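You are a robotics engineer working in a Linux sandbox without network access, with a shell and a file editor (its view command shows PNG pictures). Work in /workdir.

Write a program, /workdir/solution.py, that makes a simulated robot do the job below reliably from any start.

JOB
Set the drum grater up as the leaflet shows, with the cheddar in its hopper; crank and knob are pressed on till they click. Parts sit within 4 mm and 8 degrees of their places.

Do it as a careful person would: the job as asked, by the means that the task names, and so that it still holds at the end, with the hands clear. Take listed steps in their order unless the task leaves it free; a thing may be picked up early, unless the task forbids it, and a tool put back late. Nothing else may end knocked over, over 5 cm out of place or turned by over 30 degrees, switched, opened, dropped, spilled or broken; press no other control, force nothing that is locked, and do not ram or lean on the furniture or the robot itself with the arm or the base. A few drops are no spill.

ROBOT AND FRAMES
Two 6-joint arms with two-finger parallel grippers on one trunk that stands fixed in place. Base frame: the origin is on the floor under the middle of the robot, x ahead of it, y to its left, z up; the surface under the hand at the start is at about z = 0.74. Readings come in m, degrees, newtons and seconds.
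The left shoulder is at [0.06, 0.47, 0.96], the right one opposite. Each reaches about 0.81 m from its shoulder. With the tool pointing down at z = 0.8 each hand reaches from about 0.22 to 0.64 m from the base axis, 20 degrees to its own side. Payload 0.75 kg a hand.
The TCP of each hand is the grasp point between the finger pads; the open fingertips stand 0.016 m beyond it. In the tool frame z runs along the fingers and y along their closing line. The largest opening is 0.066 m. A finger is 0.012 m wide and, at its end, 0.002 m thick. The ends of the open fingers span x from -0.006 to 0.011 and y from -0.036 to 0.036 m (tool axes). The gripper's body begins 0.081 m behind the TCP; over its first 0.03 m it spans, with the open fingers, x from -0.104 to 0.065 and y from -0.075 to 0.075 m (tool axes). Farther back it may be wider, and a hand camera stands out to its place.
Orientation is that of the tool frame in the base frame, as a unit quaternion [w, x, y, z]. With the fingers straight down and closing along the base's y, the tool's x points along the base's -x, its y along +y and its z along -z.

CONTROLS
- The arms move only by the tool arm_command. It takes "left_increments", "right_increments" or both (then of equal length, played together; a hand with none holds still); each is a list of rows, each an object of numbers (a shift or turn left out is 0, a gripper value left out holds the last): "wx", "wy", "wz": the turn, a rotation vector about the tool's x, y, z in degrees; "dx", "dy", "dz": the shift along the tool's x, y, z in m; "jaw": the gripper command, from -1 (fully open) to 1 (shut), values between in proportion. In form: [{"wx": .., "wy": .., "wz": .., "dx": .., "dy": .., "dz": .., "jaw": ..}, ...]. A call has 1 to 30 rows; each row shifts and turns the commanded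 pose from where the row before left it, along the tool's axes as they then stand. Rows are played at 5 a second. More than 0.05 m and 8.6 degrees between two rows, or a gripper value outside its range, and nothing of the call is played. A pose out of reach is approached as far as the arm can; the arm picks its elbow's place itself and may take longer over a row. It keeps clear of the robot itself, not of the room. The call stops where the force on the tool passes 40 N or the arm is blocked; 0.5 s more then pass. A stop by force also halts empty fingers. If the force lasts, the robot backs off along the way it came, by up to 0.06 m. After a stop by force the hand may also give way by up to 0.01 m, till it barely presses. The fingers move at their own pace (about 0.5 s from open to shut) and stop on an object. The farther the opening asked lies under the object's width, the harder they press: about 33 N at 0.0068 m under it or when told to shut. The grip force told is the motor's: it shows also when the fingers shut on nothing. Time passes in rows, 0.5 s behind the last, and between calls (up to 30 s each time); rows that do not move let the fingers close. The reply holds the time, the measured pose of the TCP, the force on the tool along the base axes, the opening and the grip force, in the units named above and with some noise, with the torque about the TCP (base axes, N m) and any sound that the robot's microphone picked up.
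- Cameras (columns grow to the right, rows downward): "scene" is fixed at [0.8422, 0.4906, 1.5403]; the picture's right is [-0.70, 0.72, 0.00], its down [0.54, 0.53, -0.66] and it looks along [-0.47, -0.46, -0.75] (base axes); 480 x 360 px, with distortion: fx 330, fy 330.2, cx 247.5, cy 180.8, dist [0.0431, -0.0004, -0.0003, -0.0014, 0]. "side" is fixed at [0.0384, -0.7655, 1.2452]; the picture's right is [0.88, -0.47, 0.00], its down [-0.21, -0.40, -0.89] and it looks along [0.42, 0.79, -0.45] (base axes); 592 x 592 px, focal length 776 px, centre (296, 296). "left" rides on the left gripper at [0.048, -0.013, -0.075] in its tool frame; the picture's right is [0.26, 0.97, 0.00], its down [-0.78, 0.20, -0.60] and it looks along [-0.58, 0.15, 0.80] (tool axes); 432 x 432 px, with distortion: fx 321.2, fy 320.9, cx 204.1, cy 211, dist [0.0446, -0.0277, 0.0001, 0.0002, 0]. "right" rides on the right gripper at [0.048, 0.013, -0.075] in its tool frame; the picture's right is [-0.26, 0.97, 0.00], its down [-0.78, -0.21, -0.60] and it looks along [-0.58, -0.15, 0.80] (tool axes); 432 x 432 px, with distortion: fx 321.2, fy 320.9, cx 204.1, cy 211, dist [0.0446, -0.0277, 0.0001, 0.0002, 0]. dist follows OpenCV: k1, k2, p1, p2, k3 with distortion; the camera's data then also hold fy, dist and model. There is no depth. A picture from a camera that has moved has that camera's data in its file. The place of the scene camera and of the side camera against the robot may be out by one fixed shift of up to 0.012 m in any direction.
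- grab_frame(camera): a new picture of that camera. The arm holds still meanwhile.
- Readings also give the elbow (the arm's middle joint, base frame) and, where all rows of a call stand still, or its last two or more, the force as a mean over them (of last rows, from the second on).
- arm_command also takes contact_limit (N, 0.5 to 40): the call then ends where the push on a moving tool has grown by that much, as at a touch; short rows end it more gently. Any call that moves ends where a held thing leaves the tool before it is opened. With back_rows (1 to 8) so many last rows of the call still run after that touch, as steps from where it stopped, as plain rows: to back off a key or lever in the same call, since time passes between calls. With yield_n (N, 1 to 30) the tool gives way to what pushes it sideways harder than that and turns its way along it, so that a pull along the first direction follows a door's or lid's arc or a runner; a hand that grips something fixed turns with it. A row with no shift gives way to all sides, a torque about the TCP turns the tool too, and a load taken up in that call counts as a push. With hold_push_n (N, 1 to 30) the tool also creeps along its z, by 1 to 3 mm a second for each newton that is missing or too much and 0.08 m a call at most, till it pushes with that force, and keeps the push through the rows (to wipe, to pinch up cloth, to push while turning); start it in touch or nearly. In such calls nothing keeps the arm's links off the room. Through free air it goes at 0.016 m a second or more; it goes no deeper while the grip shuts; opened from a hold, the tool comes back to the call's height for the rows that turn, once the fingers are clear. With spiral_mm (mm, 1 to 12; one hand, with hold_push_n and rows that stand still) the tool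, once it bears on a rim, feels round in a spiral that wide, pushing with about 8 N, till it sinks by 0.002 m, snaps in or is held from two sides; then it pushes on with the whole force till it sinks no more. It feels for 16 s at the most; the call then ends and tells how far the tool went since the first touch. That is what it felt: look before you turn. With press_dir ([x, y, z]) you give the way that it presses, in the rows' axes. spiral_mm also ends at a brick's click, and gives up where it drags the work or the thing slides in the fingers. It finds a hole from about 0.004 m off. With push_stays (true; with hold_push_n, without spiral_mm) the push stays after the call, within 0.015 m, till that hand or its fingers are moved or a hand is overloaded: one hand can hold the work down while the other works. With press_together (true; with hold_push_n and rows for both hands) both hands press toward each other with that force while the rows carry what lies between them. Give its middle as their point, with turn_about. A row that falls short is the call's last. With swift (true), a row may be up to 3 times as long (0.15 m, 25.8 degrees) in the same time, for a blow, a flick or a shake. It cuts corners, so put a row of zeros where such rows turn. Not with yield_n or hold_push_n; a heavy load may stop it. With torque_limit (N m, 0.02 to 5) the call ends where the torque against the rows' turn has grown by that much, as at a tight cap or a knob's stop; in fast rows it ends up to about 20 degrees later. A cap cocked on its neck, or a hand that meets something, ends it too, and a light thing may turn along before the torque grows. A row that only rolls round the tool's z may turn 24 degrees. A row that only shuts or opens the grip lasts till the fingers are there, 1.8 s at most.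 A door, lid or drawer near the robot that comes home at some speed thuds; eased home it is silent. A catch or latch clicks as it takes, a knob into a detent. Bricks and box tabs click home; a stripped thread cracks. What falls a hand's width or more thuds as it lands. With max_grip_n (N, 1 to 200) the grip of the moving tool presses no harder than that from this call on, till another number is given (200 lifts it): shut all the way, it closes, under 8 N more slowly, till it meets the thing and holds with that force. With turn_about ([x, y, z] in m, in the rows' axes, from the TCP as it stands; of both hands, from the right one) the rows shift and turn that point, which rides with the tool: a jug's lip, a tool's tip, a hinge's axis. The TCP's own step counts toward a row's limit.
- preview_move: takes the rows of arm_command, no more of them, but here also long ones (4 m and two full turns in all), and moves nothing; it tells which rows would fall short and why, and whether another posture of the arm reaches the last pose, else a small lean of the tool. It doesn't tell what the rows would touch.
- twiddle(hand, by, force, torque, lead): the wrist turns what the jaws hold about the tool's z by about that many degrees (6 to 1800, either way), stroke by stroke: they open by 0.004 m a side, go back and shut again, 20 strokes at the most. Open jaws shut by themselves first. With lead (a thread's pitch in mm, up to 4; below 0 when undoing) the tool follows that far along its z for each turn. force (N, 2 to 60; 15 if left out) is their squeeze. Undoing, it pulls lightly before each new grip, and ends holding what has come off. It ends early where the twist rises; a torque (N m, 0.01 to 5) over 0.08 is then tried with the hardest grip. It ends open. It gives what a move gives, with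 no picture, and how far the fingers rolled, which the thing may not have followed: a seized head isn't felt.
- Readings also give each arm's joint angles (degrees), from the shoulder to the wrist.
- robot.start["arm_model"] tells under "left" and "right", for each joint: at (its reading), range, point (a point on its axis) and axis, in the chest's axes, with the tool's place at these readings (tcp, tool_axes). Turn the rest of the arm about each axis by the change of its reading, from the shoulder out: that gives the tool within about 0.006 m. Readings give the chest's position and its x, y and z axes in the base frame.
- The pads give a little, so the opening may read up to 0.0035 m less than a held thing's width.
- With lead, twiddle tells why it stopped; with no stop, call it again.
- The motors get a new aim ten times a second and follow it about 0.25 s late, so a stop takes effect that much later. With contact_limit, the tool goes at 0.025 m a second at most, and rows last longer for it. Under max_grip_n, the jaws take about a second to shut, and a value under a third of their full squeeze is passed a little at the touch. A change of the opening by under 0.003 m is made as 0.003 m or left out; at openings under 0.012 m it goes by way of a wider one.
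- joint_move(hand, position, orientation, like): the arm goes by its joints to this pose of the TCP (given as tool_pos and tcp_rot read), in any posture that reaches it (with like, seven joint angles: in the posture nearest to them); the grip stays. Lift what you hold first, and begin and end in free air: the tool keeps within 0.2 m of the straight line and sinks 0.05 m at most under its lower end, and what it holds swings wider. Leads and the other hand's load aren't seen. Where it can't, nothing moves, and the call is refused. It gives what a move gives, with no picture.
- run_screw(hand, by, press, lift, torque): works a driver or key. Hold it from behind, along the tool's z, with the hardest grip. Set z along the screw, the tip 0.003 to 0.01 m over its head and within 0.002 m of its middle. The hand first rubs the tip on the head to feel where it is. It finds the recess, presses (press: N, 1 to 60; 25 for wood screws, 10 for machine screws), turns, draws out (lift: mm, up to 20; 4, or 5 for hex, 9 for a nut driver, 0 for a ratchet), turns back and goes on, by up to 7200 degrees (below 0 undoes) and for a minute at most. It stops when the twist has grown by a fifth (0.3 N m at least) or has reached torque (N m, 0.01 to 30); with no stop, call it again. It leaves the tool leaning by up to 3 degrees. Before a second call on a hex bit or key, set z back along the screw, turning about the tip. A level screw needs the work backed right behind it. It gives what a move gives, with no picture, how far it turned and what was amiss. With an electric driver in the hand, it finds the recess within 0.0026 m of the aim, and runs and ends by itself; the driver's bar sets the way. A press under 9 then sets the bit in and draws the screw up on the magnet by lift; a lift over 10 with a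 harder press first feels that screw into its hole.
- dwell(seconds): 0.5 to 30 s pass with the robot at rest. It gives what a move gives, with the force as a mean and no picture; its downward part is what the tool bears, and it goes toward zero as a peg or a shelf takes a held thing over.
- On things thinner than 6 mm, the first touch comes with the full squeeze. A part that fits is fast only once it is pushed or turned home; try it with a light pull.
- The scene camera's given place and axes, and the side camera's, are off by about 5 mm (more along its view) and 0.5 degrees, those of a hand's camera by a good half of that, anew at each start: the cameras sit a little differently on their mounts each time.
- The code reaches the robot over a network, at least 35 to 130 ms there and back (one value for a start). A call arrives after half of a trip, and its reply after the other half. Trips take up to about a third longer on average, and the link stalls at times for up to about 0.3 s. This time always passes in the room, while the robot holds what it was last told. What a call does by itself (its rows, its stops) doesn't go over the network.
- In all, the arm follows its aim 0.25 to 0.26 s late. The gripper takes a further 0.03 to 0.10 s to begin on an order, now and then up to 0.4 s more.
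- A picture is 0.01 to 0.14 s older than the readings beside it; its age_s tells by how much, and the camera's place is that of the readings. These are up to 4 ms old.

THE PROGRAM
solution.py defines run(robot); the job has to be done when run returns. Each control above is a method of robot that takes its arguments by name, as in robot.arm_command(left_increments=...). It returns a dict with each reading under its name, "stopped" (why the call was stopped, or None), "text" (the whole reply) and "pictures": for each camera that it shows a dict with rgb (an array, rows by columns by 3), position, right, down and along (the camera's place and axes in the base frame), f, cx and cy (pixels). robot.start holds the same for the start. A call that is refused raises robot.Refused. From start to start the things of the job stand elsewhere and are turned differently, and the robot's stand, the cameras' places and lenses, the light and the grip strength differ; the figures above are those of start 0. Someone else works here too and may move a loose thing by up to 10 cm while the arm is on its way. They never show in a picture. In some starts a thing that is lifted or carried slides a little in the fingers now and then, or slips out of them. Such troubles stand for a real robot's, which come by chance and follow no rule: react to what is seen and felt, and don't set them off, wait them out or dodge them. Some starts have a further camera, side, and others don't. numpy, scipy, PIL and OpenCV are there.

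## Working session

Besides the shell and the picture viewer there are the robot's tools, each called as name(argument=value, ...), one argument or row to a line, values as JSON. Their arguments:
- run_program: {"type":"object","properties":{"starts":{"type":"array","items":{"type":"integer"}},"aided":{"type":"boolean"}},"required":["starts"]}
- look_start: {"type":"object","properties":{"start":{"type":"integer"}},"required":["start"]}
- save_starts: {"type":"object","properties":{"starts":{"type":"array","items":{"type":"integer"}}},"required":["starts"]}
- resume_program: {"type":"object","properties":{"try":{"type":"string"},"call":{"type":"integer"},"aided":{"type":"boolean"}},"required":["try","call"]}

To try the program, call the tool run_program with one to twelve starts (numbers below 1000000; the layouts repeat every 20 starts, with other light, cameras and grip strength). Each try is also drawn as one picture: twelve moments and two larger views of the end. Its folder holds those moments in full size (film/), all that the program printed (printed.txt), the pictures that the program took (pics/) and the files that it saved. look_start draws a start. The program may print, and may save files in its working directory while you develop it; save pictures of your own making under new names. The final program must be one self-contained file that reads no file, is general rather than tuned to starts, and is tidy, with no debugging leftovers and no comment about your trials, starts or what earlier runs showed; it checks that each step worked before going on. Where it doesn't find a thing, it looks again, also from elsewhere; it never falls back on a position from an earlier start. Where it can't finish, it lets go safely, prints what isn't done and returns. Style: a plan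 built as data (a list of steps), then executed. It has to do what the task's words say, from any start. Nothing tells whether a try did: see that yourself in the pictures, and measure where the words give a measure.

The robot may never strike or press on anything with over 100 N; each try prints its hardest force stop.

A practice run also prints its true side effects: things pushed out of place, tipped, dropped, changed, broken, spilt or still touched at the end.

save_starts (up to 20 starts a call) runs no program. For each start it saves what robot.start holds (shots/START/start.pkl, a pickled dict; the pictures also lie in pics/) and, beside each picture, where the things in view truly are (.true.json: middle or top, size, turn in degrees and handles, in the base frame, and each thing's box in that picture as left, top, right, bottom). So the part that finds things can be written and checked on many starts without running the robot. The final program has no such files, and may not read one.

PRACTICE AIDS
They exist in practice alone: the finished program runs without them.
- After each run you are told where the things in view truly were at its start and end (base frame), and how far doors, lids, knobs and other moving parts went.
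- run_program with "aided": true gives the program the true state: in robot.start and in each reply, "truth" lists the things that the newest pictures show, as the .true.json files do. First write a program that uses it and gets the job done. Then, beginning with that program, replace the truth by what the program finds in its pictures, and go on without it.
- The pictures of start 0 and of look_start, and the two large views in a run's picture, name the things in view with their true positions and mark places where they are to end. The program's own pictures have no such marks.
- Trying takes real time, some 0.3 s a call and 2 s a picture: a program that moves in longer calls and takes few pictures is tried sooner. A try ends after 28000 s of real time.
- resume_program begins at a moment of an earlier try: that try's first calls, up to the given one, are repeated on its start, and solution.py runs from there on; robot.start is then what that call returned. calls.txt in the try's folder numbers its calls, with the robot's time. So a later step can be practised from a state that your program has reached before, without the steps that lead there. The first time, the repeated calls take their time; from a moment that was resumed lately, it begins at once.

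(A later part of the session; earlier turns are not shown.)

```bash
cd /workdir && cat src/j_see.py src/y_dev.py
```

```text
# ---------------------------------------------------------------- looking about

# Postures from which each hand's camera covers its half of the table.
SURVEY = {
    'right': [(60, 7, 79, 0, 84, 40), (28, 18, 61, 12, 100, -47), (21, 38, 39, 1, 113, -120), (-5, 15, 69, 7, 106, -90),
              (30, -24, 107, 5, 89, 25)],
    'left': [(54, -5, 92, 2, 81, 35), (20, 12, 70, 13, 98, -55), (14, 32, 49, 1, 109, -127), (-14, 17, 67, 7, 107, -98),
             (14, -28, 110, 8, 91, 10)],
}
IN_PLANE = spread((1, 1, 0), (0, 0, 1))


def fair(name, match):
    """Whether the edges of a thing match a picture as they do where it truly is."""
    return match > (0.33 if name == 'hopper' else 0.48)


def survey(rig):
    """Looks the table over with both hands, calibrates the arms and finds everything on it."""
    belief, views = rig.belief, []
    rig.follow('left', [HOME])
    for side, postures in SURVEY.items():
        for q in np.radians(postures):
            rig.follow(side, [q])
            views.append(rig.look(side))
        rig.follow(side, [HOME])
        rig.arms[side].gain = np.median([view.gain for view in views if view.side == side], 0)
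    refine(belief, views, SIDES, (12, 6, 3, 1.5), learn=False)
    find_slabs(belief, views)
    refine(belief, views, [*SLABS, *SIDES], (2, 1), learn=False)
    find_leaflet(belief, views)
    find_table(belief, views)
    for name in RESTS:
        if find_part(belief, views, name) < 0.42:
            belief.drop(name)
            rig.doubtful.add(name)
    refine(belief, views, [*SLABS, *SIDES, *RESTS])
    for name in set(RESTS) - rig.doubtful:
        belief.loosen(name, spread(1, 2))
    if 'drum' in belief:
        belief.cradle = middle('drum', belief.pose('drum'))[:2]
    DEV['W'] = align(belief, DEV['truth']) if DEV['truth'] else np.eye(4)  #DEV
    say('survey', rig.doubtful, dev_err(belief, RESTS))  #DEV


def take_bearings(rig, views, without=()):
    """Fixes the cameras against the things that still are where they were; notes those that are gone."""
    belief = rig.belief
    names = [name for name in (*belief.things, *SIDES) if name not in ('leaflet', *without, *rig.doubtful)]
    trial = belief.copy()
    PRIOR[0] = belief.copy()  #DEV
    fits = refine(trial, views, names, (5, 2.5, 1.5, 1))
    misfits = [name for name, (match, size) in fits.items() if size and not fair(name, match) and name not in SIDES]
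    say('  bearings', ' '.join(f'{n}:{m:.2f}/{s:.0f}' for n, (m, s) in fits.items() if s))  #DEV
    if misfits:
        refine(belief, views, set(names) - set(misfits), (5, 2.5, 1.5, 1))
    else:
        belief.value, belief.cov = trial.value, trial.cov
    rig.doubtful |= {name for name in misfits if not fair(name, 1.6 * fits[name][0]) and fits[name][1] > 12}


def track(rig, views, name, sigma, flips=()):
    """Follows a thing that may have moved by sigma, or may lie turned by one of the flips; tells whether it is seen."""
    belief = rig.belief
    T, centre = belief.pose(name), belief.pose(name) @ shift(*SHAPES[name].middle)
    trial = belief.copy()
    match, size = refine(trial, views, [name], (4, 2, 1))[name]
    if size < 4:
        return False
    search = Search(belief, views, name)
    found = search.near(T, belief.doubt(name, views[-1].camera, centre) + np.diag(sigma ** 2))[1]
    poses = [found] + [U @ about(SHAPES[name].middle, R) for U in (found, trial.pose(name)) for R in flips]
    rival = belief.copy()
    rival_match = choose(rival, views, name, poses, np.minimum(sigma, spread(3, 4)), belief.parent[name])
    scores = search.rate(np.array([trial.pose(name), rival.pose(name)]), 1)
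    say(f'  track {name} {match:.2f}/{size:.0f} rival {rival_match:.2f}', scores, delta(trial.pose(name), T) / spread(1, 1), np.array(offset(name, trial.pose(name), rival.pose(name))) * (1000, 1))  #DEV
    distance, angle = offset(name, trial.pose(name), rival.pose(name))
    if rival_match - match + (scores[1] - scores[0]) * (distance > 5 * MM or angle > 10) > 0.08:
        trial, (match, size) = rival, refine(rival, views, [name], (1.5, 1))[name]
    if fair(name, match):
        belief.names, belief.value, belief.cov = trial.names, trial.value, trial.cov
        rig.doubtful.discard(name)
    return fair(name, match)


def seated(belief, name):
    return name in SEATS and belief.parent.get(name) == SEATS[name].on


def shaken(belief, name, share=0.6):
    """A part of the grater and all below it may have shifted in their seats."""
    for part in belief.lineage(name):
        if part == 'base' or seated(belief, part):
            belief.loosen(part, share * (SEATS[part].play if part in SEATS else IN_PLANE))


def observe(rig, sides, names=(), sigma=spread(2, 3)):
    """Looks with some hands at some things; returns those that are not seen near where they are believed to be."""
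    views = [rig.look(side) for side in sides]
    riders = [name for name in rig.belief.things if set(rig.belief.lineage(name)) & set(names)]
    take_bearings(rig, views, riders)
    lost = [name for name in names if not track(rig, views, name, sigma)]
    dev_views(rig.belief, views, 'obs_' + '_'.join(names))  #DEV
    say(' observe', DEV['calls'], list(sides), 'lost', lost, dev_err(rig.belief, [SEATS[n].on for n in names if n in SEATS] + list(names)))  #DEV
    return lost


def look_at(rig, points, distance, views=(), without=(), **wishes):
    """Looks at some points with an empty hand, from another side than earlier views."""
    eyes = [rig.belief.pose(view.camera, view.stances)[:3, 3] for view in views]
    sides = [side for side in SIDES if not rig.belief.load(side)]
    side = aim(rig, sides, points, distance, eyes, without=(*without, *(sides if len(sides) == 2 else ())), **wishes)
    if not side:
        raise Trouble('there is no place to look from')
    return rig.look(side)


def sight_shaft(rig):
    """The drum's turn about its axis shows only at the square end of its shaft."""
    belief, T = rig.belief, rig.belief.pose('drum')
    views = [look_at(rig, apply(T, SHAPES['shaft'].corners[4:] + MM * Z), 0.11, rise=20, prefer=[T[:3, 2]])]
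    take_bearings(rig, views)
    T, trial = belief.pose('drum'), belief.copy()
    trial.drop('drum')
    choose(trial, views, 'shaft', [T @ pose(rot(2, angle)) for angle in range(-40, 50, 10)], spread(0.5, (0.3, 0.3, 6)))
    belief.relabel('drum', pose(hinge(2, delta(inv(T) @ trial.pose('shaft'), np.eye(4))[5])))
    dev_views(belief, views, 'shaft')  #DEV
    say(' shaft', DEV['calls'], dev_roll(belief))  #DEV


def examine(rig, name):
    """Looks closely from two sides at the place where a part is believed to be; tells whether it is there."""
    belief, views = rig.belief, []
    T = belief.pose(name)
    for rise in (35, 50):
        views.append(look_at(rig, apply(T, SHAPES[name].skin[:12]), 0.12 + SHAPES[name].radius, views, [name],
                             rise=rise, prefer=[T[:3, 2], -T[:3, 2]] if name == 'knob' and not views else None))
    take_bearings(rig, views, [name])
    flips = {'bowl': [], 'cheddar': [], 'barrel': [rot(2, 180)],
             'hopper': [UPTURNED] + [rot(axis, angle) for axis in (0, 1) for angle in (90, -90)]}.get(name, [UPTURNED])
    seen = track(rig, views, name, spread(3, 6), flips)
    if not seen and not seated(belief, name):
        near = np.linalg.norm(TABLE_AREA - middle(name, T)[:2], axis=1) < 0.05
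        seen = find_part(belief, views, name, TABLE_AREA[near]) > 0.4 and track(rig, views, name, spread(3, 6), flips)
    if seen:
        ground(belief, name)
    dev_views(belief, views, 'examine_' + name)  #DEV
    say(' examine', DEV['calls'], name, seen, dev_err(belief, [name]))  #DEV
    if seen and name == 'drum' and not seated(belief, 'crank'):
        sight_shaft(rig)
    return seen


def locate(rig, name):
    """Makes sure of a loose part's pose; one that is not where it was is looked for nearby, then all over the table."""
    belief = rig.belief
    last = middle(name, belief.pose(name)) if name in belief else None
    if name not in rig.doubtful and examine(rig, name):
        return
    for nearby in (True, False, False)[last is None:]:
        belief.drop(name)
        rig.doubtful.add(name)
        views, area = [], TABLE_AREA
        if nearby:
            area = area[np.linalg.norm(area - last[:2], axis=1) < 0.16]
            for rise in (80, 55, 55):
                views.append(look_at(rig, np.array([[*last[:2], 0.78]]), 0.3, views, rise=rise))
        else:
            for side, postures in SURVEY.items():
                for q in np.radians(postures):
                    if Room(belief, side, [OTHER[side]]).margin_at(q, OPEN) > 0.02:
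                        travel(rig, side, q, OPEN)
                        views.append(rig.look(side))
        take_bearings(rig, views)
        for _ in range(2 if nearby else 4):
            if find_part(belief, views, name, area) > 0.15:
                area = area[np.linalg.norm(area - middle(name, belief.pose(name))[:2], axis=1) > 0.04]
                if examine(rig, name):
                    return
    belief.drop(name)
    raise Trouble(f'the {name} is nowhere in sight')


def find_slab(rig, name):
    """Looks down on the base or a board, which may have been moved."""
    belief, views = rig.belief, []
    for distance, rise, size in ((0.24, 65, 6), (0.33, 80, 50), (0.33, 55, 70)):
        views.append(look_at(rig, apply(belief.pose(name), SHAPES[name].skin[:12]), distance, views, [name], rise=rise))
        take_bearings(rig, views[-1:], [other for other in belief.things if name in belief.lineage(other)])
        if track(rig, views, name, spread((size, size, 0.1), (0.02, 0.02, min(size, 20)))):
            dev_views(belief, views, name)  #DEV
            say(' slab', dev_err(belief, [name]))  #DEV
            return
    raise Trouble(f'the {name} is not in sight')


VERB=[True];PRIOR=[None]
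def say(*a):
    if VERB[0]==2:
        with open('log.txt','a') as f: print(' '.join(map(str,a)).replace('np.float64','').replace('np.int32','').replace('np.int64',''),file=f)
    elif VERB[0]: print(*a)
def overlay(b,v,sc=1.5,names=None):
    im=cv2.resize((255*np.clip(v.rgb[:,:,::-1]/210.,0,1)**.8).astype(np.uint8),None,fx=sc,fy=sc,interpolation=cv2.INTER_CUBIC)
    for t in traces_in(b,v,b.things+[v.side] if names is None else names,1):
        for x,y in (t.uv+0.5)*sc-0.5: cv2.circle(im,(int(x*16),int(y*16)),8,(0,255,0),-1,cv2.LINE_AA,4)
    return im[::-1,::-1].copy()
def align(b,TR):
    ns=[n for n in b.things if n in TR and n not in('leaflet',) and b.carrier(n) is None]
    A=np.array([middle(n,b.pose(n))[:2] for n in ns]);B=np.array([TR[n]['centre'][:2] for n in ns])
    x=least_squares(lambda x:np.r_[((A-[.4,0])@hinge(2,x[2])[:2,:2].T+[.4,0]+x[:2]-B).ravel(),x[2]*0.01],np.r_[np.median(B-A,0),0],loss='cauchy',f_scale=.001).x
    return shift(x[0],x[1],0)@about(np.array([.4,0,0]),hinge(2,x[2]))
import pickle,time
np.set_printoptions(suppress=True,linewidth=200,precision=2)
NM={'grater base':'base','grater post':'post','grater barrel':'barrel','grating drum':'drum','grater hopper':'hopper','cheddar block':'cheddar','grater pusher':'pusher','small blue bowl':'bowl','grater crank':'crank','grater knob':'knob','grater leaflet':'leaflet'}
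def tname(t): return NM.get(t['name']) or ('left board' if t['size'][2]>0.015 else 'right board')
T0=time.time();DEV=dict(calls=0,truth={},t=0)
def dev_log(*a):
    with open('log.pk','ab') as f: pickle.dump(a,f)
def dev_sent(rig,orders,last,reply,options):
    DEV['t']=reply['time_s'];DEV['grip']={h:reply[h+'_grasp_force'] for h in SIDES}
    if last:
        for h in orders: a=rig.arms[h];dev_log('sent',DEV['calls'],h,orders[h],a.told,None,a.q,options,{k:v for k,v in reply.items() if k not in('pictures','truth')})
    extra=[l for l in reply['text'].split('\n') if l and not l.startswith(('left_','right_','left joints','right joints','time_s','chest','truth','stops so far'))]
    extra=[l for l in extra if not l.lower().startswith(('played','all rows'))]
    if reply['stopped'] or extra: say('  !!',DEV['calls'],reply['stopped'],' / '.join(extra)[:400])
def dev_look(rig,side,q): dev_log('look',DEV['calls'],side,q,rig.arms[side].q)
class Spy:
    def __init__(s,r): s.r=r;s.start=r.start;s.Refused=r.Refused
    def __getattr__(s,k):
        def f(**kw):
            o=getattr(s.r,k)(**kw);DEV['calls']+=1
            if k=='grab_frame' and o.get('truth'): DEV['truth'].update({tname(t):t for t in o['truth']})
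            return o
        return f
def dev_views(b,views,tag,names=None):
    n=f"{DEV['calls']:03d}_{tag.replace(' ','')}";cv2.imwrite(n+'.jpg',np.hstack([overlay(b,v,1.5,names) for v in views]))
    pickle.dump(({**b.__dict__,'prior':PRIOR[0] and PRIOR[0].__dict__,'W':DEV.get('W')},[dict(side=v.side,rgb=v.rgb,f=v.focal[0],fy=v.focal[1],cx=v.centre[0],cy=v.centre[1],dist=v.lens,gain=v.gain,st={h:tuple(x) for h,x in v.stances.items()}) for v in views],DEV['truth']),open(n+'.pk','wb'))
def dev_err(b,names):
    TR=DEV['truth']
    if not TR: return ''
    W=DEV.get('W',np.eye(4))
    return ' '.join(f"{n}{((middle(n,W@b.pose(n))-TR[n]['centre'])*1000).round(1)} tilt {np.degrees(np.arccos(np.clip(b.pose(n)[2,2],-1,1))):.1f}/{TR[n]['tilt']}" for n in names if n in TR and n in b)
def dev_roll(b):
    T=b.pose('drum');t=DEV['truth'].get('drum');mine=(np.degrees(np.arctan2(T[2,0],T[2,1]))+45)%90-45
    if not t: return round(mine,1)
    h=np.diff(t['foot_top_z'])[0]-0.107*abs(np.cos(np.radians(t['tilt'])));return round(mine,1),round(np.degrees(np.arcsin(np.clip((h/.056)**2-1,0,1)))/2)
def dev_score(rig):
    if not DEV['truth']: return
    rig.robot.grab_frame(camera='scene');TR=DEV['truth'];nom={'base':np.eye(4)};out=[]
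    B=pose(rot(2,TR['base']['yaw']),(*TR['base']['centre'][:2],.74));B=min((B,B@pose(rot(2,180))),key=lambda B:apart(B,rig.belief.pose('base'))[1])
    for n,s in SEATS.items():
        nom[n]=nom[s.on]@s.pose;d=(apply(inv(B),TR[n]['centre'])-middle(n,nom[n]))*1000
        out.append(f"{n} {d[0]:.0f},{d[1]:.0f},{d[2]:.0f}"+(f" y{(TR[n]['yaw']-TR['base']['yaw']+45)%90-45:.0f}" if n in('post','barrel','hopper','cheddar','pusher') else '')+(f" t{TR[n]['tilt']}" if (TR[n]['tilt']+1)%90>2 else ''))
    say('SCORE base',TR['base']['yaw'],' | '.join(out),'roll',dev_roll(rig.belief),rig.clicked)
import copyreg
for c_ in (Stance,Grasp): copyreg.pickle(c_,lambda s:(tuple,(tuple(s),)))
def dev_save(rig,tag):
    pickle.dump((DEV,tag,rig.belief.__dict__,{h:a.__dict__ for h,a in rig.arms.items()},{k:v for k,v in rig.__dict__.items() if k not in('robot','belief','arms','views')}),open(f"state_{DEV['calls']:03d}.pk",'wb'));say('== state',tag,'call',DEV['calls'],'t',DEV['t'],'cpu',round(time.process_time()),'wall',round(time.time()-T0))
def dev_load(rig):
    import os
    rig.robot=Spy(rig.robot);VERB[0]=2;cv2.setNumThreads(1)
    if rig.robot.start['time_s']<1: return 0
    d,tag,b,a,r=pickle.load(open(open('/workdir/resume.txt').read().strip(),'rb'));DEV.update(d);rig.belief.__dict__.update(b);rig.__dict__.update(r)
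    rig.belief.stances={h:Stance(*s) for h,s in b['stances'].items()}
    rig.grasps={h:Grasp(*g) for h,g in rig.grasps.items()}
    for h in a: rig.arms[h].__dict__.update(a[h])
    return tag
```

```bash
cd /workdir && cat runs/025_start1/log.txt | grep -v -e bearings -e steer | head -150 | cut -c1-200 | tail -100
```

```text
 observe 60 ['left'] lost [] base[0.2 0.1 1.6] tilt 0.0/0 bowl[-0.1  1.4  0.8] tilt 1.3/0
plan bowl [(0), (1)] left [(0.0), (1.5)] tool [ 0.12  0.01 -0.99] [ 0.09 -0.04 -1.  ] 0.0032
== state bowl call 60 t 142.2 cpu 45 wall 224
  track bowl 0.76/84 rival 0.78 [0.49 0.57] [-0.54  0.85 -0.92  1.05  0.77  0.13] [0.29 0.37]
 observe 64 ['left', 'right'] lost [] base[-0.   0.4  1.6] tilt 0.0/0 bowl[-0.4  0.8 -0. ] tilt 1.7/2
  track bowl 0.79/84 rival 0.79 [0.58 0.59] [-0.04  0.09 -0.43  0.12  0.09  0.01] [0.23 0.45]
 observe 67 ['left', 'right'] lost [] base[0.1 0.6 1.6] tilt 0.0/0 bowl[-0.   0.9 -0.1] tilt 0.3/1
   advance bowl 0.002 [-0.13 -0.39 -0.23  0.    0.18 -0.17] [ 2.5 -3.   8.9]
   advance bowl 0.002 [-0.14 -0.62 -0.23 -0.06  0.05  0.28] [-10.   13.8   3.6]
  track bowl 0.77/111 rival 0.77 [0.7  0.72] [ 0.53  0.31  0.04 -0.14 -0.11 -0.01] [0.23 0.35]
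 observe 76 ['left', 'right'] lost [] base[0.3 0.9 1.6] tilt 0.0/0 bowl[0.3 1.2 0.1] tilt 0.1/0
FIT bowl 0.6 0.1
== state post call 76 t 166.3 cpu 47 wall 257
  choose post [0.88 0.42 0.42]
  track post 0.88/113 rival 0.88 [0.72 0.78] [-0.04 -0.32 -0.22  0.37 -0.1  -0.25] [0.37 0.09]
 examine 80 post True post[ 0.2 -0.7  0.1] tilt 80.3/80
plan post [(0), (38), (1)] right [(2.63), (1.56), (1.58), (1.6)] tool [ 0.76  0.01 -0.65] [ 0.    0.64 -0.77] 0.032
  track post 0.82/55 rival 0.81 [0.56 0.63] [ 0.01  0.01  0.1   0.03  0.11 -0.02] [0.75 0.14]
 observe 82 ['right'] lost [] base[0.1 0.9 1.6] tilt 0.0/0 post[ 0.2 -0.7  0. ] tilt 80.4/80
 gripped post 0.0311 0.032 28.3
  track post 0.79/70 rival 0.79 [0.54 0.58] [ 1.15 -0.13  0.71  0.15  0.06  0.14] [0.1  0.01]
 observe 87 ['right'] lost [] base[0.  0.9 1.6] tilt 0.0/0 post[ 1.  -0.1  0.2] tilt 80.9/80
plan post [(0), (38), (1)] right [(0.0), (1.56), (1.58), (1.6)] tool [ 0.76  0.01 -0.65] [ 0.    0.64 -0.76] 0.0311
  track post 0.82/69 rival 0.82 [0.62 0.6 ] [ 0.05 -0.21 -0.04 -0.06 -0.1   0.09] [0.05 0.05]
 observe 90 ['right'] lost [] base[0.1 0.9 1.6] tilt 0.0/0 post[-0.4  0.1  0.4] tilt 89.9/90
   advance post 0.002 [-1.8   0.79 -0.97  0.01 -0.29 -0.51] [-9.   1.  11.2]
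   advance post 0.005 [-2.93  0.56 -0.78  0.11 -0.11 -0.33] [-13.4   0.9  18.3]
  choose post [0.74 0.37 0.38]
  track post 0.77/134 rival 0.74 [0.68 0.77] [ 0.94 -0.93 -0.23  0.13  0.28  0.24] [0.51 0.38]
 examine 100 post True post[0.4 0.6 0.1] tilt 89.9/90
plan post [(0), (1)] right [(1.58), (1.6)] tool [ 0.   -0.77 -0.64] [-0.01  0.64 -0.77] 0.032
  track post 0.84/84 rival 0.84 [0.16 0.69] [-0.17 -0.29  0.03  0.03  0.03  0.01] [1.28 0.26]
 observe 102 ['right'] lost [] base[0.1 1.  1.6] tilt 0.0/0 post[0.3 0.3 0.2] tilt 89.9/90
 gripped post 0.0311 0.032 28.1
  track post 0.86/95 rival 0.86 [0.54 0.58] [ 0.11 -1.12  0.67  0.03  0.19  0.18] [0.08 0.03]
 observe 107 ['right'] lost [] base[0.1 1.  1.6] tilt 0.0/0 post[-0.8 -1.   0.7] tilt 90.1/90
plan post [(0), (1)] right [(0.0), (1.6)] tool [-0.   -0.77 -0.64] [-0.01  0.64 -0.77] 0.0311
== state post call 107 t 233.1 cpu 53 wall 324
  track post 0.90/150 rival 0.90 [0.78 0.78] [-0.11 -0.01  0.06 -0.    0.02 -0.09] [0.01 0.04]
 observe 112 ['left', 'right'] lost [] base[0.8 0.8 1.6] tilt 0.0/0 post[0.3 0.5 0.5] tilt 0.6/0
  track post 0.90/146 rival 0.90 [0.72 0.72] [-0.04  0.11 -0.06  0.05 -0.03 -0.02] [0.03 0.03]
 observe 115 ['left', 'right'] lost [] base[1.  1.  1.7] tilt 0.0/0 post[0.8 0.5 0.4] tilt 0.5/0
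   advance post 0.002 [ 1.09  1.66  5.17  0.56 -0.16 -0.03] [-1.8 -5.7 14. ]
  track post 0.88/146 rival 0.88 [0.71 0.71] [-0.14 -0.51 -0.   -0.63  0.11 -0.04] [0.01 0.07]
 observe 121 ['left', 'right'] lost [] base[0.9 1.  1.7] tilt 0.0/0 post[0.  0.6 0.4] tilt 0.5/1
   advance post 0.002 [ 1.93  2.05  6.32  0.45 -0.14 -0.25] [-1.4 -3.5 13.1]
  track post 0.89/147 rival 0.89 [0.73 0.74] [-0.05 -0.08 -0.05 -0.09  0.03  0.01] [0.01 0.02]
 observe 125 ['left', 'right'] lost [] base[0.9 1.  1.7] tilt 0.0/0 post[-0.2  0.5  0.7] tilt 0.1/0
   advance post 0.002 [ 1.28  2.1   5.2   0.53 -0.02 -0.07] [-16.3 -18.1  11.9]
  track post 0.87/147 rival 0.86 [0.73 0.74] [-0.07 -0.88  0.09 -1.07  0.1  -0.13] [0.1  0.19]
 observe 130 ['left', 'right'] lost [] base[1.1 1.1 1.7] tilt 0.0/0 post[0.  0.1 0.4] tilt 1.2/2
   advance post 0.002 [ 1.17  1.6   5.7   0.65  0.18 -0.29] [-9.  -7.7 13.9]
  track post 0.87/146 rival 0.86 [0.71 0.71] [-0.18 -0.32 -0.03 -0.33  0.02 -0.09] [0.12 0.2 ]
 observe 136 ['left', 'right'] lost [] base[1.  1.2 1.7] tilt 0.0/0 post[0.5 0.6 0. ] tilt 0.5/1
   advance post 0.002 [ 2.37  4.13  6.72  0.96 -0.2  -0.15] [ 2.  -3.6 15. ]
  track post 0.86/150 rival 0.86 [0.73 0.77] [-0.15 -1.99  0.05 -2.49  0.16 -0.11] [0.11 0.09]
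 observe 145 ['left', 'right'] lost [] base[1.2 1.4 1.7] tilt 0.0/0 post[0.3 1.  0.3] tilt 2.4/3
   advance post 0.002 [ 1.5   1.95  6.08  0.58 -0.34  0.15] [ 2.  -2.8 11.2]
TROUBLE 152 the post does not go in
== state post call 153 t 307.3 cpu 64 wall 406
doubt post
plan post [(0), (55)] right [(0.0), (1.5)] tool [-0.01  0.7  -0.72] [-0.7   0.   -0.71] 0.0311
  track post 0.83/98 rival 0.83 [0.76 0.78] [ 0.76  0.02 -0.01 -0.03 -0.72  0.01] [0.05 0.05]
 observe 155 ['right'] lost [] base[1.2 1.4 1.7] tilt 0.0/0 post[-0.7 -0.8  0.7] tilt 0.8/1
   advance post 0.002 [-0.29 -1.2   0.54 -0.39 -0.13  0.03] [-8.  -2.9  9.3]
  choose post [0.81 0.43 0.37]
  track post 0.81/131 rival 0.81 [0.92 0.93] [ 0.97  0.18 -0.2   0.1   0.37  0.24] [0.06 0.04]
 examine 164 post True post[ 0.7 -0.7  0.1] tilt 0.1/0
plan post [(0), (1)] right [(1.5), (1.5)] tool [-0.17  0.   -0.98] [-0.    0.17 -0.98] 0.032
  track post 0.77/80 rival 0.74 [0.67 0.7 ] [-0.04 -0.06  0.04  0.02  0.03 -0.07] [0.98 0.32]
 observe 166 ['right'] lost [] base[1.1 1.3 1.7] tilt 0.0/0 post[ 0.7 -0.7  0.1] tilt 0.1/0
 gripped post 0.0311 0.032 27.9
  track post 0.82/97 rival 0.82 [0.75 0.74] [ 0.51  0.01  0.19  0.11  0.07 -0.27] [0.02 0.01]
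 observe 173 ['right'] lost [] base[1.1 1.3 1.7] tilt 0.0/0 post[-0.  -0.3  0.4] tilt 0.3/0
plan post [(0), (1)] right [(0.0), (1.5)] tool [-0.18 -0.   -0.98] [-0.01  0.18 -0.98] 0.0311
== state post call 173 t 352.5 cpu 70 wall 441
  track post 0.82/139 rival 0.81 [0.73 0.74] [ 0.   -0.37  0.14 -0.12 -0.06  0.15] [0.07 0.05]
 observe 178 ['left', 'right'] lost [] base[1.2 0.7 1.7] tilt 0.0/0 post[0.1 0.3 0.9] tilt 0.4/0
  track post 0.82/139 rival 0.81 [0.75 0.77] [-0.04  0.    0.03 -0.02  0.02 -0.04] [0.05 0.07]
 observe 181 ['left', 'right'] lost [] base[1.1 0.8 1.6] tilt 0.0/0 post[ 0.  -0.   1.1] tilt 0.4/1
   advance post 0.002 [-0.   -0.81 -2.71  0.1   0.02 -0.19] [1.1 3.6 5.3]
   advance post 0.002 [ 0.01  0.09  0.36  0.11 -0.25  0.25] [ 0.6 -0.5  8.6]
  track post 0.83/123 rival 0.83 [0.74 0.75] [-0.1   0.31  0.53  0.12 -0.07  0.21] [0.07 0.06]
 observe 190 ['left', 'right'] lost [] base[1.2 0.7 1.6] tilt 0.0/0 post[0.4 0.1 0.6] tilt 0.1/0
FIT post 0.7 0.3
== state barrel call 190 t 385.8 cpu 75 wall 473
  choose barrel [0.79 0.53 0.53]
  track barrel 0.79/214 rival 0.79 [0.69 0.68] [ 0.01 -0.14 -0.08 -0.02 -0.03 -0.07] [0.49 0.09]
 examine 194 barrel True barrel[-0.2  0.4  0.2] tilt 0.1/0
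plan barrel [(0), (1)] left [(1.5), (1.51)] tool [-0.08  0.33 -0.94] [ 0.   -0.34 -0.94] 0.048
  track barrel 0.78/158 rival 0.78 [0.59 0.73] [-0.02 -0.02  0.01 -0.06 -0.03 -0.02] [0.29 0.28]
 observe 197 ['left'] lost [] post[0.3 0.  0.3] tilt 0.1/0 barrel[-0.2  0.4  0.2] tilt 0.2/0
 gripped barrel 0.0477 0.048 27.9
  track barrel 0.70/191 rival 0.70 [0.62 0.62] [-0.66  0.63  0.11 -0.25  0.18  0.34] [0.05 0.02]
 observe 202 ['left'] lost [] post[ 0.3 -0.   0.3] tilt 0.1/0 barrel[-1.4  0.8 -0.2] tilt 0.6/0
plan barrel [(0), (1)] left [(0.0), (1.51)] tool [-0.08  0.33 -0.94] [-0.   -0.35 -0.94] 0.0477
== state barrel call 202 t 412.4 cpu 78 wall 493
  track barrel 0.77/261 rival 0.77 [0.58 0.67] [-0.01  0.4   0.29 -0.06  0.15 -0.15] [0.21 0.04]
 observe 208 ['left', 'right'] lost [] post[0.3 0.2 0.3] tilt 0.0/0 barrel[0.4 0.3 0.6] tilt 0.2/0
  track barrel 0.77/279 rival 0.76 [0.58 0.63] [-0.2   0.06 -0.19 -0.06  0.08 -0.01] [0.07 0.03]
```

```bash
cd /workdir && cat t22.py; python3 t22.py 025_start1 113 136 right | cut -c1-220; cat runs/025_start1/log.txt | sed -n '/observe 115/,/observe 136/p' | grep -v bearings | cut -c1-160
```

```text
from dev import *
L=loadlog(sys.argv[1]);a,b=int(sys.argv[2]),int(sys.argv[3])
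for l in L:
    if l[0]=='sent' and a<=l[1]<=b and (len(sys.argv)<5 or l[2]==sys.argv[4]):
        h=l[2];print(l[1],h[0],len(l[3]),'q',np.degrees(l[6]).round(1),'told-q-lead',np.degrees(l[4]-l[6]-lead(h,l[6],0)).round(1),np.array(l[8][h+'_tool_pos'])*1000,l[8][h+'_wrist_force'],l[8][h+'_finger_gap'])
113 r 7 q [44.7 35.8 92.2 53.4 34.1 90.1] told-q-lead [ 0.  -0.1  0.1 -0.3  0.2  0.5] [387.  -19.8 829.2] [4.7, 5.2, -2.1] 0.0311
116 r 4 q [44.6 35.8 92.3 52.9 34.7 90.7] told-q-lead [ 0.1  0.  -0.1  0.1 -0.3 -0. ] [385.6 -21.3 828.6] [-8.0, -6.1, -0.6] 0.0311
117 r 4 q [44.6 35.8 92.2 53.2 34.7 89.8] told-q-lead [ 0.  -0.   0.1  0.1  0.  -0. ] [386.2 -20.8 829.1] [-3.8, -2.9, 0.1] 0.0311
118 r 6 q [44.8 36.7 92.4 54.9 33.5 88.6] told-q-lead [ 0.2  1.8  0.5  0.1 -0.6 -0.3] [386.8 -18.9 822. ] [-1.8, -5.7, 14.0] 0.0311
119 r 7 q [44.8 36.1 91.9 52.8 34.4 90.6] told-q-lead [ 0.1 -0.4  0.4 -0.1 -0.2  0.5] [386.5 -19.3 827.3] [1.9, 3.2, -3.6] 0.0311
122 r 6 q [44.7 36.6 92.4 55.8 33.4 87.8] told-q-lead [-0.1  1.9  0.8  0.7 -0.6 -1.2] [387.4 -18.5 823. ] [-1.4, -3.5, 13.1] 0.0311
123 r 4 q [45.  35.5 93.  54.2 33.8 89.5] told-q-lead [-0.3  0.2 -0.4 -0.1  0.3 -0. ] [383.2 -19.5 828.5] [-5.7, -5.2, -1.5] 0.0311
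126 r 4 q [45.1 35.5 92.9 53.6 33.  89.9] told-q-lead [-0.1 -0.   0.1  0.4  0.2 -0.4] [385.6 -19.8 828.2] [-1.5, -2.6, -1.6] 0.0311
127 r 6 q [44.6 36.8 92.4 56.3 33.6 87.2] told-q-lead [-0.1  1.7 -0.1  0.3 -0.2 -0.7] [387.  -18.6 822. ] [-16.3, -18.1, 11.9] 0.0311
128 r 7 q [44.6 36.  92.6 54.5 34.2 89.1] told-q-lead [ 0.1 -0.3 -0.1 -0.3 -0.1  0.2] [385.4 -21.1 826.2] [1.1, 2.2, -4.1] 0.0311
131 r 4 q [44.6 36.  92.6 54.6 34.3 88.5] told-q-lead [ 0.   0.   0.   0.8 -0.1 -1.2] [385.5 -20.7 826.8] [-6.3, -4.6, -2.5] 0.0311
132 r 4 q [44.6 36.  92.6 55.6 34.3 87.1] told-q-lead [-0.   0.   0.  -0.3 -0.   0.4] [385.5 -18.8 828.4] [-5.2, -2.6, -0.9] 0.0311
133 r 6 q [44.2 36.8 93.2 59.5 33.4 84. ] told-q-lead [-0.   1.8  0.6  0.1 -0.8 -0.7] [387.1 -19.1 822.1] [-9.0, -7.7, 13.9] 0.0311
134 r 7 q [44.2 36.2 93.1 57.3 34.3 86. ] told-q-lead [ 0.2 -0.4  0.1 -0.2 -0.4  0.2] [385.6 -20.8 825.2] [0.5, 1.2, -4.2] 0.0311
 observe 115 ['left', 'right'] lost [] base[1.  1.  1.7] tilt 0.0/0 post[0.8 0.5 0.4] tilt 0.5/0
   steer [-1.53 -0.73 -1.34 -0.39  0.25 -0.11]
   steer [ 0.57  1.13 -0.58 -0.06 -0.33 -0.26]
   steer [-0.36  0.39 -1.2  -0.27  0.14 -0.73]
   advance post 0.002 [ 1.09  1.66  5.17  0.56 -0.16 -0.03] [-1.8 -5.7 14. ]
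  track post 0.88/146 rival 0.88 [0.71 0.71] [-0.14 -0.51 -0.   -0.63  0.11 -0.04] [0.01 0.07]
 observe 121 ['left', 'right'] lost [] base[0.9 1.  1.7] tilt 0.0/0 post[0.  0.6 0.4] tilt 0.5/1
   steer [-0.57 -0.23  0.66  0.54 -0.03 -0.25]
   advance post 0.002 [ 1.93  2.05  6.32  0.45 -0.14 -0.25] [-1.4 -3.5 13.1]
  track post 0.89/147 rival 0.89 [0.73 0.74] [-0.05 -0.08 -0.05 -0.09  0.03  0.01] [0.01 0.02]
 observe 125 ['left', 'right'] lost [] base[0.9 1.  1.7] tilt 0.0/0 post[-0.2  0.5  0.7] tilt 0.1/0
   steer [ 2.69 -0.42 -0.59  0.14  0.01  0.03]
   steer [-0.54 -0.02 -0.19  0.42  0.76  0.37]
   advance post 0.002 [ 1.28  2.1   5.2   0.53 -0.02 -0.07] [-16.3 -18.1  11.9]
  track post 0.87/147 rival 0.86 [0.73 0.74] [-0.07 -0.88  0.09 -1.07  0.1  -0.13] [0.1  0.19]
 observe 130 ['left', 'right'] lost [] base[1.1 1.1 1.7] tilt 0.0/0 post[0.  0.1 0.4] tilt 1.2/2
   steer [ 0.89  1.8   1.71  1.13 -0.44  0.04]
   steer [ 0.62  1.41  1.09  1.03 -0.1  -0.39]
   steer [ 0.6  -0.75 -0.79  0.53  0.23 -0.77]
   advance post 0.002 [ 1.17  1.6   5.7   0.65  0.18 -0.29] [-9.  -7.7 13.9]
  track post 0.87/146 rival 0.86 [0.71 0.71] [-0.18 -0.32 -0.03 -0.33  0.02 -0.09] [0.12 0.2 ]
 observe 136 ['left', 'right'] lost [] base[1.  1.2 1.7] tilt 0.0/0 post[0.5 0.6 0. ] tilt 0.5/1
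```

```bash
cd /workdir && cat src/c_kin.py src/h_plan.py
```

```text
# ---------------------------------------------------------------- the arms' geometry

SIDES = {'left': -1, 'right': 1}
OTHER = {'left': 'right', 'right': 'left'}
SHOULDER = {side: np.array([0.06, -0.47 * sign, 0.96]) for side, sign in SIDES.items()}
UPPER_ARM, FOREARM, HAND = np.array([0.05955, 0, 0.3]), 0.3, 0.1997
LIMITS = np.radians([[-170, 170], [-100, 66], [25, 174], [-170, 170], [8, 122], [-170, 170]])
MOUNT = {'left': nudged(np.eye(4), np.array([0.0482, -0.0128, -0.0737, -0.5441, -0.4191, 1.2643])),
         'right': nudged(np.eye(4), np.array([0.0482, 0.0128, -0.0737, -0.4481, -0.5829, 1.7591]))}
FINGER = Shape(wedge(BLACK, (-14.2, 16, 3.1, 16.4, -20), (-1.5, 8.4, -0.25, 1.15, 16.5)), spacing=1.5)
FINGER_HULL = Shape(wedge(BLACK, (-25, 23, 4.8, 29.5, -50), (-2, 9, -0.7, 1.6, 17.1)),
                    wedge(BLACK, (-28, 34, 1, 36, -80), (-24, 31, 1, 33, -43)), spacing=6)


def hinge(axis, angle):
    c, s = np.cos(angle), np.sin(angle)
    return np.array([[c, -s, 0], [s, c, 0], [0, 0, 1]] if axis == 2 else [[c, 0, s], [0, 1, 0], [-s, 0, c]])


def linkage(side, q):
    """The tool's pose, the joints' axes and a point on each axis."""
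    sign, shoulder = SIDES[side], SHOULDER[side]
    waist = hinge(2, sign * q[0])
    forearm = waist @ hinge(1, q[1] + q[2]) @ hinge(2, sign * q[3])
    tool = forearm @ hinge(1, q[4]) @ hinge(2, sign * q[5])
    elbow = shoulder + waist @ hinge(1, q[1]) @ UPPER_ARM
    wrist = elbow + forearm[:, 2] * FOREARM
    axes = np.array([sign * Z, waist[:, 1], waist[:, 1], sign * forearm[:, 2], forearm[:, 1], sign * tool[:, 2]])
    return pose(tool, wrist + tool[:, 2] * HAND), axes, np.array([shoulder, shoulder, elbow, wrist, wrist, wrist])


def forward(side, q):
    return linkage(side, q)[0]


def jacobian(side, q, point):
    """How a point that rides with the tool shifts, and the tool turns, with each joint."""
    _, axes, origins = linkage(side, q)
    return np.vstack([np.cross(axes, point - origins).T, axes.T])


def inverse(side, T):
    """The joint angles, elbow up, for a tool pose or a stack of them; NaN where a pose is out of reach."""
    sign, upper, crook = SIDES[side], np.linalg.norm(UPPER_ARM), np.arctan2(UPPER_ARM[0], UPPER_ARM[2])
    x, y, z = np.moveaxis(T[..., :3, 3] - T[..., :3, 2] * HAND - SHOULDER[side], -1, 0)
    cosine = np.clip((x * x + y * y + z * z - upper ** 2 - FOREARM ** 2) / (2 * upper * FOREARM), -1, 1)
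    bend, waist = np.arccos(cosine), np.arctan2(y, x)
    lift = np.arctan2(np.hypot(x, y), z) - np.arctan2(FOREARM * np.sin(bend), upper + FOREARM * cosine)
    u, v, w = np.moveaxis(T[..., :3, :3], (-2, -1), (0, 1))
    u, v = u * np.cos(waist) + v * np.sin(waist), v * np.cos(waist) - u * np.sin(waist)
    u, w = u * np.cos(lift + bend) - w * np.sin(lift + bend), w * np.cos(lift + bend) + u * np.sin(lift + bend)
    q = np.stack([sign * waist, lift - crook, bend + crook, sign * np.arctan2(v[2], u[2]),
                  np.arctan2(np.hypot(u[2], v[2]), w[2]), sign * np.arctan2(w[1], -w[0])], -1)
    return np.where(allowed(q)[..., None], q, np.nan)


def allowed(q):
    return np.all((q > LIMITS[:, 0]) & (q < LIMITS[:, 1]), -1)


def fingers(tool, gap):
    """The frames of the two fingers; the second is mirrored."""
    return [tool @ pose(np.diag([1.0, way, 1.0]), (0, way * gap / 2, 0)) for way in (1, -1)]


# ---------------------------------------------------------------- keeping clear

def body_cloud(shape):
    return np.vstack([shape.corners, shape.edge, shape.skin])


BODY = Shape(wedge(BLACK, (-32, 30, -75, 75, -125), (-32, 30, -75, 75, -81)),
             wedge(BLACK, (30, 66, -26, 26, -104), (40, 66, -26, 26, -66)),
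             wedge(BLACK, (-104, -30, -23, 23, -158), (-104, -55, -23, 23, -102)),
             wedge(BLACK, (-34, 34, -32, 32, -225), (-34, 34, -32, 32, -125)), spacing=12)
JAW = Shape(wedge(BLACK, (-23, 21, 5.4, 26, -45), (-1.5, 8.4, 0, 2, 16.5)),
            wedge(BLACK, (-30, 32, 2, 32, -81), (-24, 30, 4, 28, -43)), spacing=5)
BODY_CLOUD, JAW_CLOUD = body_cloud(BODY), np.vstack([body_cloud(JAW), FINGER.edge[FINGER.edge[:, 2] > 4 * MM]])
EASEL = Shape(wedge(PAPER, (-101, 100, -216, 216, 0), (51, 60, -216, 216, 268)), spacing=50)
STAND = Shape(Piece(BLACK, circle(260, 16), circle(260, 16), -600, 600, (750, 40), 1), block(BLACK, 400, 220, 700, 1500, (-180, 0)),
              block(BLACK, 200, 220, 700, 1000, (60, 470)), block(BLACK, 200, 220, 700, 1000, (60, -470)), spacing=200)
TIP = np.array([3.45, 0, 13.5]) * MM
HOME = np.radians([5, -28, 110, 0, 88, 0])


class Room:
    """What one arm has to keep clear of."""

    def __init__(self, belief, side, without=()):
        self.belief, self.side, self.limb = belief, side, None
        solids = {name: (EASEL if name == 'leaflet' else SHAPES[name], belief.pose(name))
                  for name in belief.things if name not in without and belief.carrier(name) != side}
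        solids['stand'] = STAND, np.eye(4)
        if OTHER[side] not in without:
            q, gap, _ = belief.stances[OTHER[side]]
            tool = belief.tool_at(OTHER[side], q)
            solids.update(enumerate([(BODY, tool)] + [(JAW, T) for T in fingers(tool, gap)]))
            self.limb = cKDTree(np.linspace(*linkage(OTHER[side], q)[2][2:4], 16))
        self.solids = {name: (shape, inv(T), apply(T, shape.middle)) for name, (shape, T) in solids.items()}
        held = [apply(inv(belief.pose(side)) @ belief.pose(name), SHAPES[name].edge[::3])
                for name in belief.things if belief.carrier(name) == side and name not in without]
        self.load = np.vstack([np.zeros((0, 3))] + held)

    def distances(self, points, far=0.04, floor=True):
        out = np.minimum(points[:, 2] - TABLE_TOP * floor, far)
        for shape, to_solid, centre in self.solids.values():
            near = np.flatnonzero(((points - centre) ** 2).sum(1) < (shape.radius + far) ** 2)
            if len(near):
                out[near] = np.minimum(out[near], shape.distance(apply(to_solid, points[near])))
        if self.limb:
            out = np.minimum(out, self.limb.query(points, distance_upper_bound=0.14)[0] - 0.045)
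        return out

    def margin(self, tool, gap):
        """The fingers' and the load's least distance from anything; the gripper's body has to keep further off."""
        jaws = np.vstack([apply(T, JAW_CLOUD) for T in fingers(tool, gap)] + [apply(tool, self.load)])
        return min(self.distances(jaws).min(), self.distances(apply(tool, BODY_CLOUD)).min() - 6 * MM)

    def margin_at(self, q, gap):
        forearm = self.distances(np.linspace(*linkage(self.side, q)[2][2:4], 10), 0.09).min() - 0.05
        return min(forearm, self.margin(self.belief.tool_at(self.side, q), gap))

    def in_sight(self, eye, points, without=()):
        seen = np.ones(len(points), bool)
        for name, (shape, to_solid, _) in self.solids.items():
            if name not in without:
                seen &= ~shape.hides(apply(to_solid, eye), apply(to_solid, points))
        return seen

    def route(self, start, goal, gap, berth=0.025):
        """Joint waypoints from start to goal that keep a wide berth, as far as the two ends let them, or None."""
        ends = [(self.belief.tool_at(self.side, q), self.margin_at(q, gap)) for q in (start, goal)]

        def free(q):
            tool = self.belief.tool_at(self.side, q)
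            wanted = min(margin - 2 * MM + 8 * berth * max(apart(tool, T)[0] - 0.01, 0) for T, margin in ends)
            return self.margin_at(q, gap) > min(wanted, berth)

        @lru_cache(None)
        def passable(a, b):
            count = int(np.abs(stops[a] - stops[b]) @ (0.6, 0.6, 0.4, 0.2, 0.2, 0.1) / 0.02) + 2
            return all(map(free, RANDOM.permutation(np.linspace(stops[a], stops[b], count))))

        stops = [start, goal, HOME]
        if passable(0, 1):
            return [goal]
        for height in np.repeat((0.03, 0.06, 0.1, 0.15, 0.22), 6):
            for T, _ in ends:
                for away in (Z - T[:3, 2] * RANDOM.uniform(), -T[:3, 2]):
                    stops.append(self.belief.joints_for(self.side, moved(T, RANDOM.normal(away, 0.25) * height)))
            for share in (0, 0.5, 1):
                stops.append(start + (goal - start) * share + (RANDOM.normal(size=6) - (0, 2, 0, 0, 0, 0)) * height)
        stops = np.array(stops[:2] + [q for q in stops[2:] if allowed(q) and free(q)])
        lengths = np.linalg.norm((stops - stops[:, None]) * (2, 2, 1.5, 1, 1, 0.7), axis=2) + 0.1
        if len(self.load):
            places = np.array([forward(self.side, q)[:3, 3] for q in stops])
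            lengths += 10 * np.maximum(places[:, 2] - 0.9, 0) + 2 * ~self.belief.over_table(places, 0.08)
        for _ in range(250):
            chain = cheapest(lengths, [1])
            blocked = next((leg for leg in zip(chain, chain[1:]) if not passable(*leg)), None)
            if not blocked:
                return list(stops[chain[1:]]) or None
            lengths[blocked] = np.inf
            lengths[:, list(blocked)] += 0.05
        return None


def cheapest(links, goals):
    """The cheapest chain of links from the first node to one of the goals; empty if there is none."""
    totals, before = dijkstra(np.where(np.isinf(links), 0, links), indices=0, return_predecessors=True)
    chain = [goal for goal in [min(goals, key=totals.__getitem__)] if totals[goal] < np.inf]
    while chain and chain[0]:
        chain.insert(0, before[chain[0]])
    return chain


def strain(q):
    """A cost that grows toward the stretched elbow, the straight wrist and the joints' limits."""
    room = np.minimum(q - LIMITS[:, 0], LIMITS[:, 1] - q) / np.radians([20, 15, 35, 30, 25, 20])
    return np.nan_to_num(2 * np.sum(np.maximum(1 - room, 0) ** 2, -1) + 0.1 * q[..., 3] ** 2, nan=np.inf)


def viewpoints(belief, side, points, distance, avoid=(), rise=45, prefer=None, without=()):
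    """Postures, the best first, in which a hand's camera sees some points from another side than the eyes to avoid."""
    room, centre = Room(belief, side, [name for name in without if name in SIDES]), points.mean(0)
    here, gap, _ = belief.stances[side]
    sight = frame(MOUNT[side][:3, 3], MOUNT[side][:3, :3] @ (0, -0.2, 1), Y)
    reach, height, bearing, roll = np.mgrid[1:1.8:0.35, 10:90:15, 0:360:15, -40:41:40].reshape(4, -1)
    R = Rotation.from_euler('ZYZ', np.c_[bearing, 90 + height, roll], degrees=True).as_matrix()
    ways = -R[:, :, 2]
    eyes = centre + ways * distance * reach[:, None]
    q = belief.joints_for(side, stacked(R, eyes) @ inv(sight))
    costs = (strain(q) + (reach - 1) + ((height - rise) / 45) ** 2 + 0.2 * np.abs(np.nan_to_num(q) - here).max(1)
             + sum(4 * np.maximum(np.abs(ways @ unit(eye - centre)) - 0.4, 0) ** 2 for eye in avoid)
             + (0 if prefer is None else 3 * (1 - (ways @ np.transpose(prefer)).max(1)))
             + 2 * np.linalg.norm(eyes - SHOULDER[side], axis=1))
    checked = set()
    while costs[k := costs.argmin()] < np.inf:
        if k in checked:
            yield costs[k], side, q[k]
            costs[ways @ ways[k] > 0.8] = np.inf
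        elif room.margin_at(q[k], gap if len(room.load) else OPEN) > 0.028:
            costs[k] += 4 * (1 - room.in_sight(eyes[k], points, without).mean())
            checked.add(k)
        else:
            costs[k] = np.inf


def find_way(rig, side, q, width):
    """A clear way to a posture, or None; an idle other arm that is in the way goes home first."""
    belief, other = rig.belief, OTHER[side]
    room = Room(belief, side)
    crowded = room.margin_at(q, width) < min(Room(belief, side, [other]).margin_at(q, width), 0.025)
    path = None if crowded else room.route(rig.arms[side].q, q, width)
    if not path and not belief.load(other) and np.abs(rig.arms[other].q - HOME).max() > 0.1:
        for berth in (0.025, 0.012):
            if way_home := Room(belief, other).route(rig.arms[other].q, HOME, rig.arms[other].gap, berth):
                rig.follow(other, way_home)
                return find_way(rig, side, q, width)
    return path or (None if crowded else room.route(rig.arms[side].q, q, width, 0.012))


def travel(rig, side, q, gap=None):
    path = not np.isnan(q).any() and find_way(rig, side, q, max(rig.arms[side].gap, gap or 0))
    if not path:
        raise Trouble('no clear way was found')
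    rig.follow(side, path, gap=gap)


def aim(rig, sides, *target, **wishes):
    """Brings the handiest of some hands' cameras to bear on a target; returns that hand, or None."""
    options = heapq.merge(*(viewpoints(rig.belief, side, *target, **wishes) for side in sides), key=lambda o: o[0])
    for _, side, q in islice(options, 4):
        if path := find_way(rig, side, q, OPEN):
            rig.follow(side, path, gap=OPEN)
            return side
    return None
```

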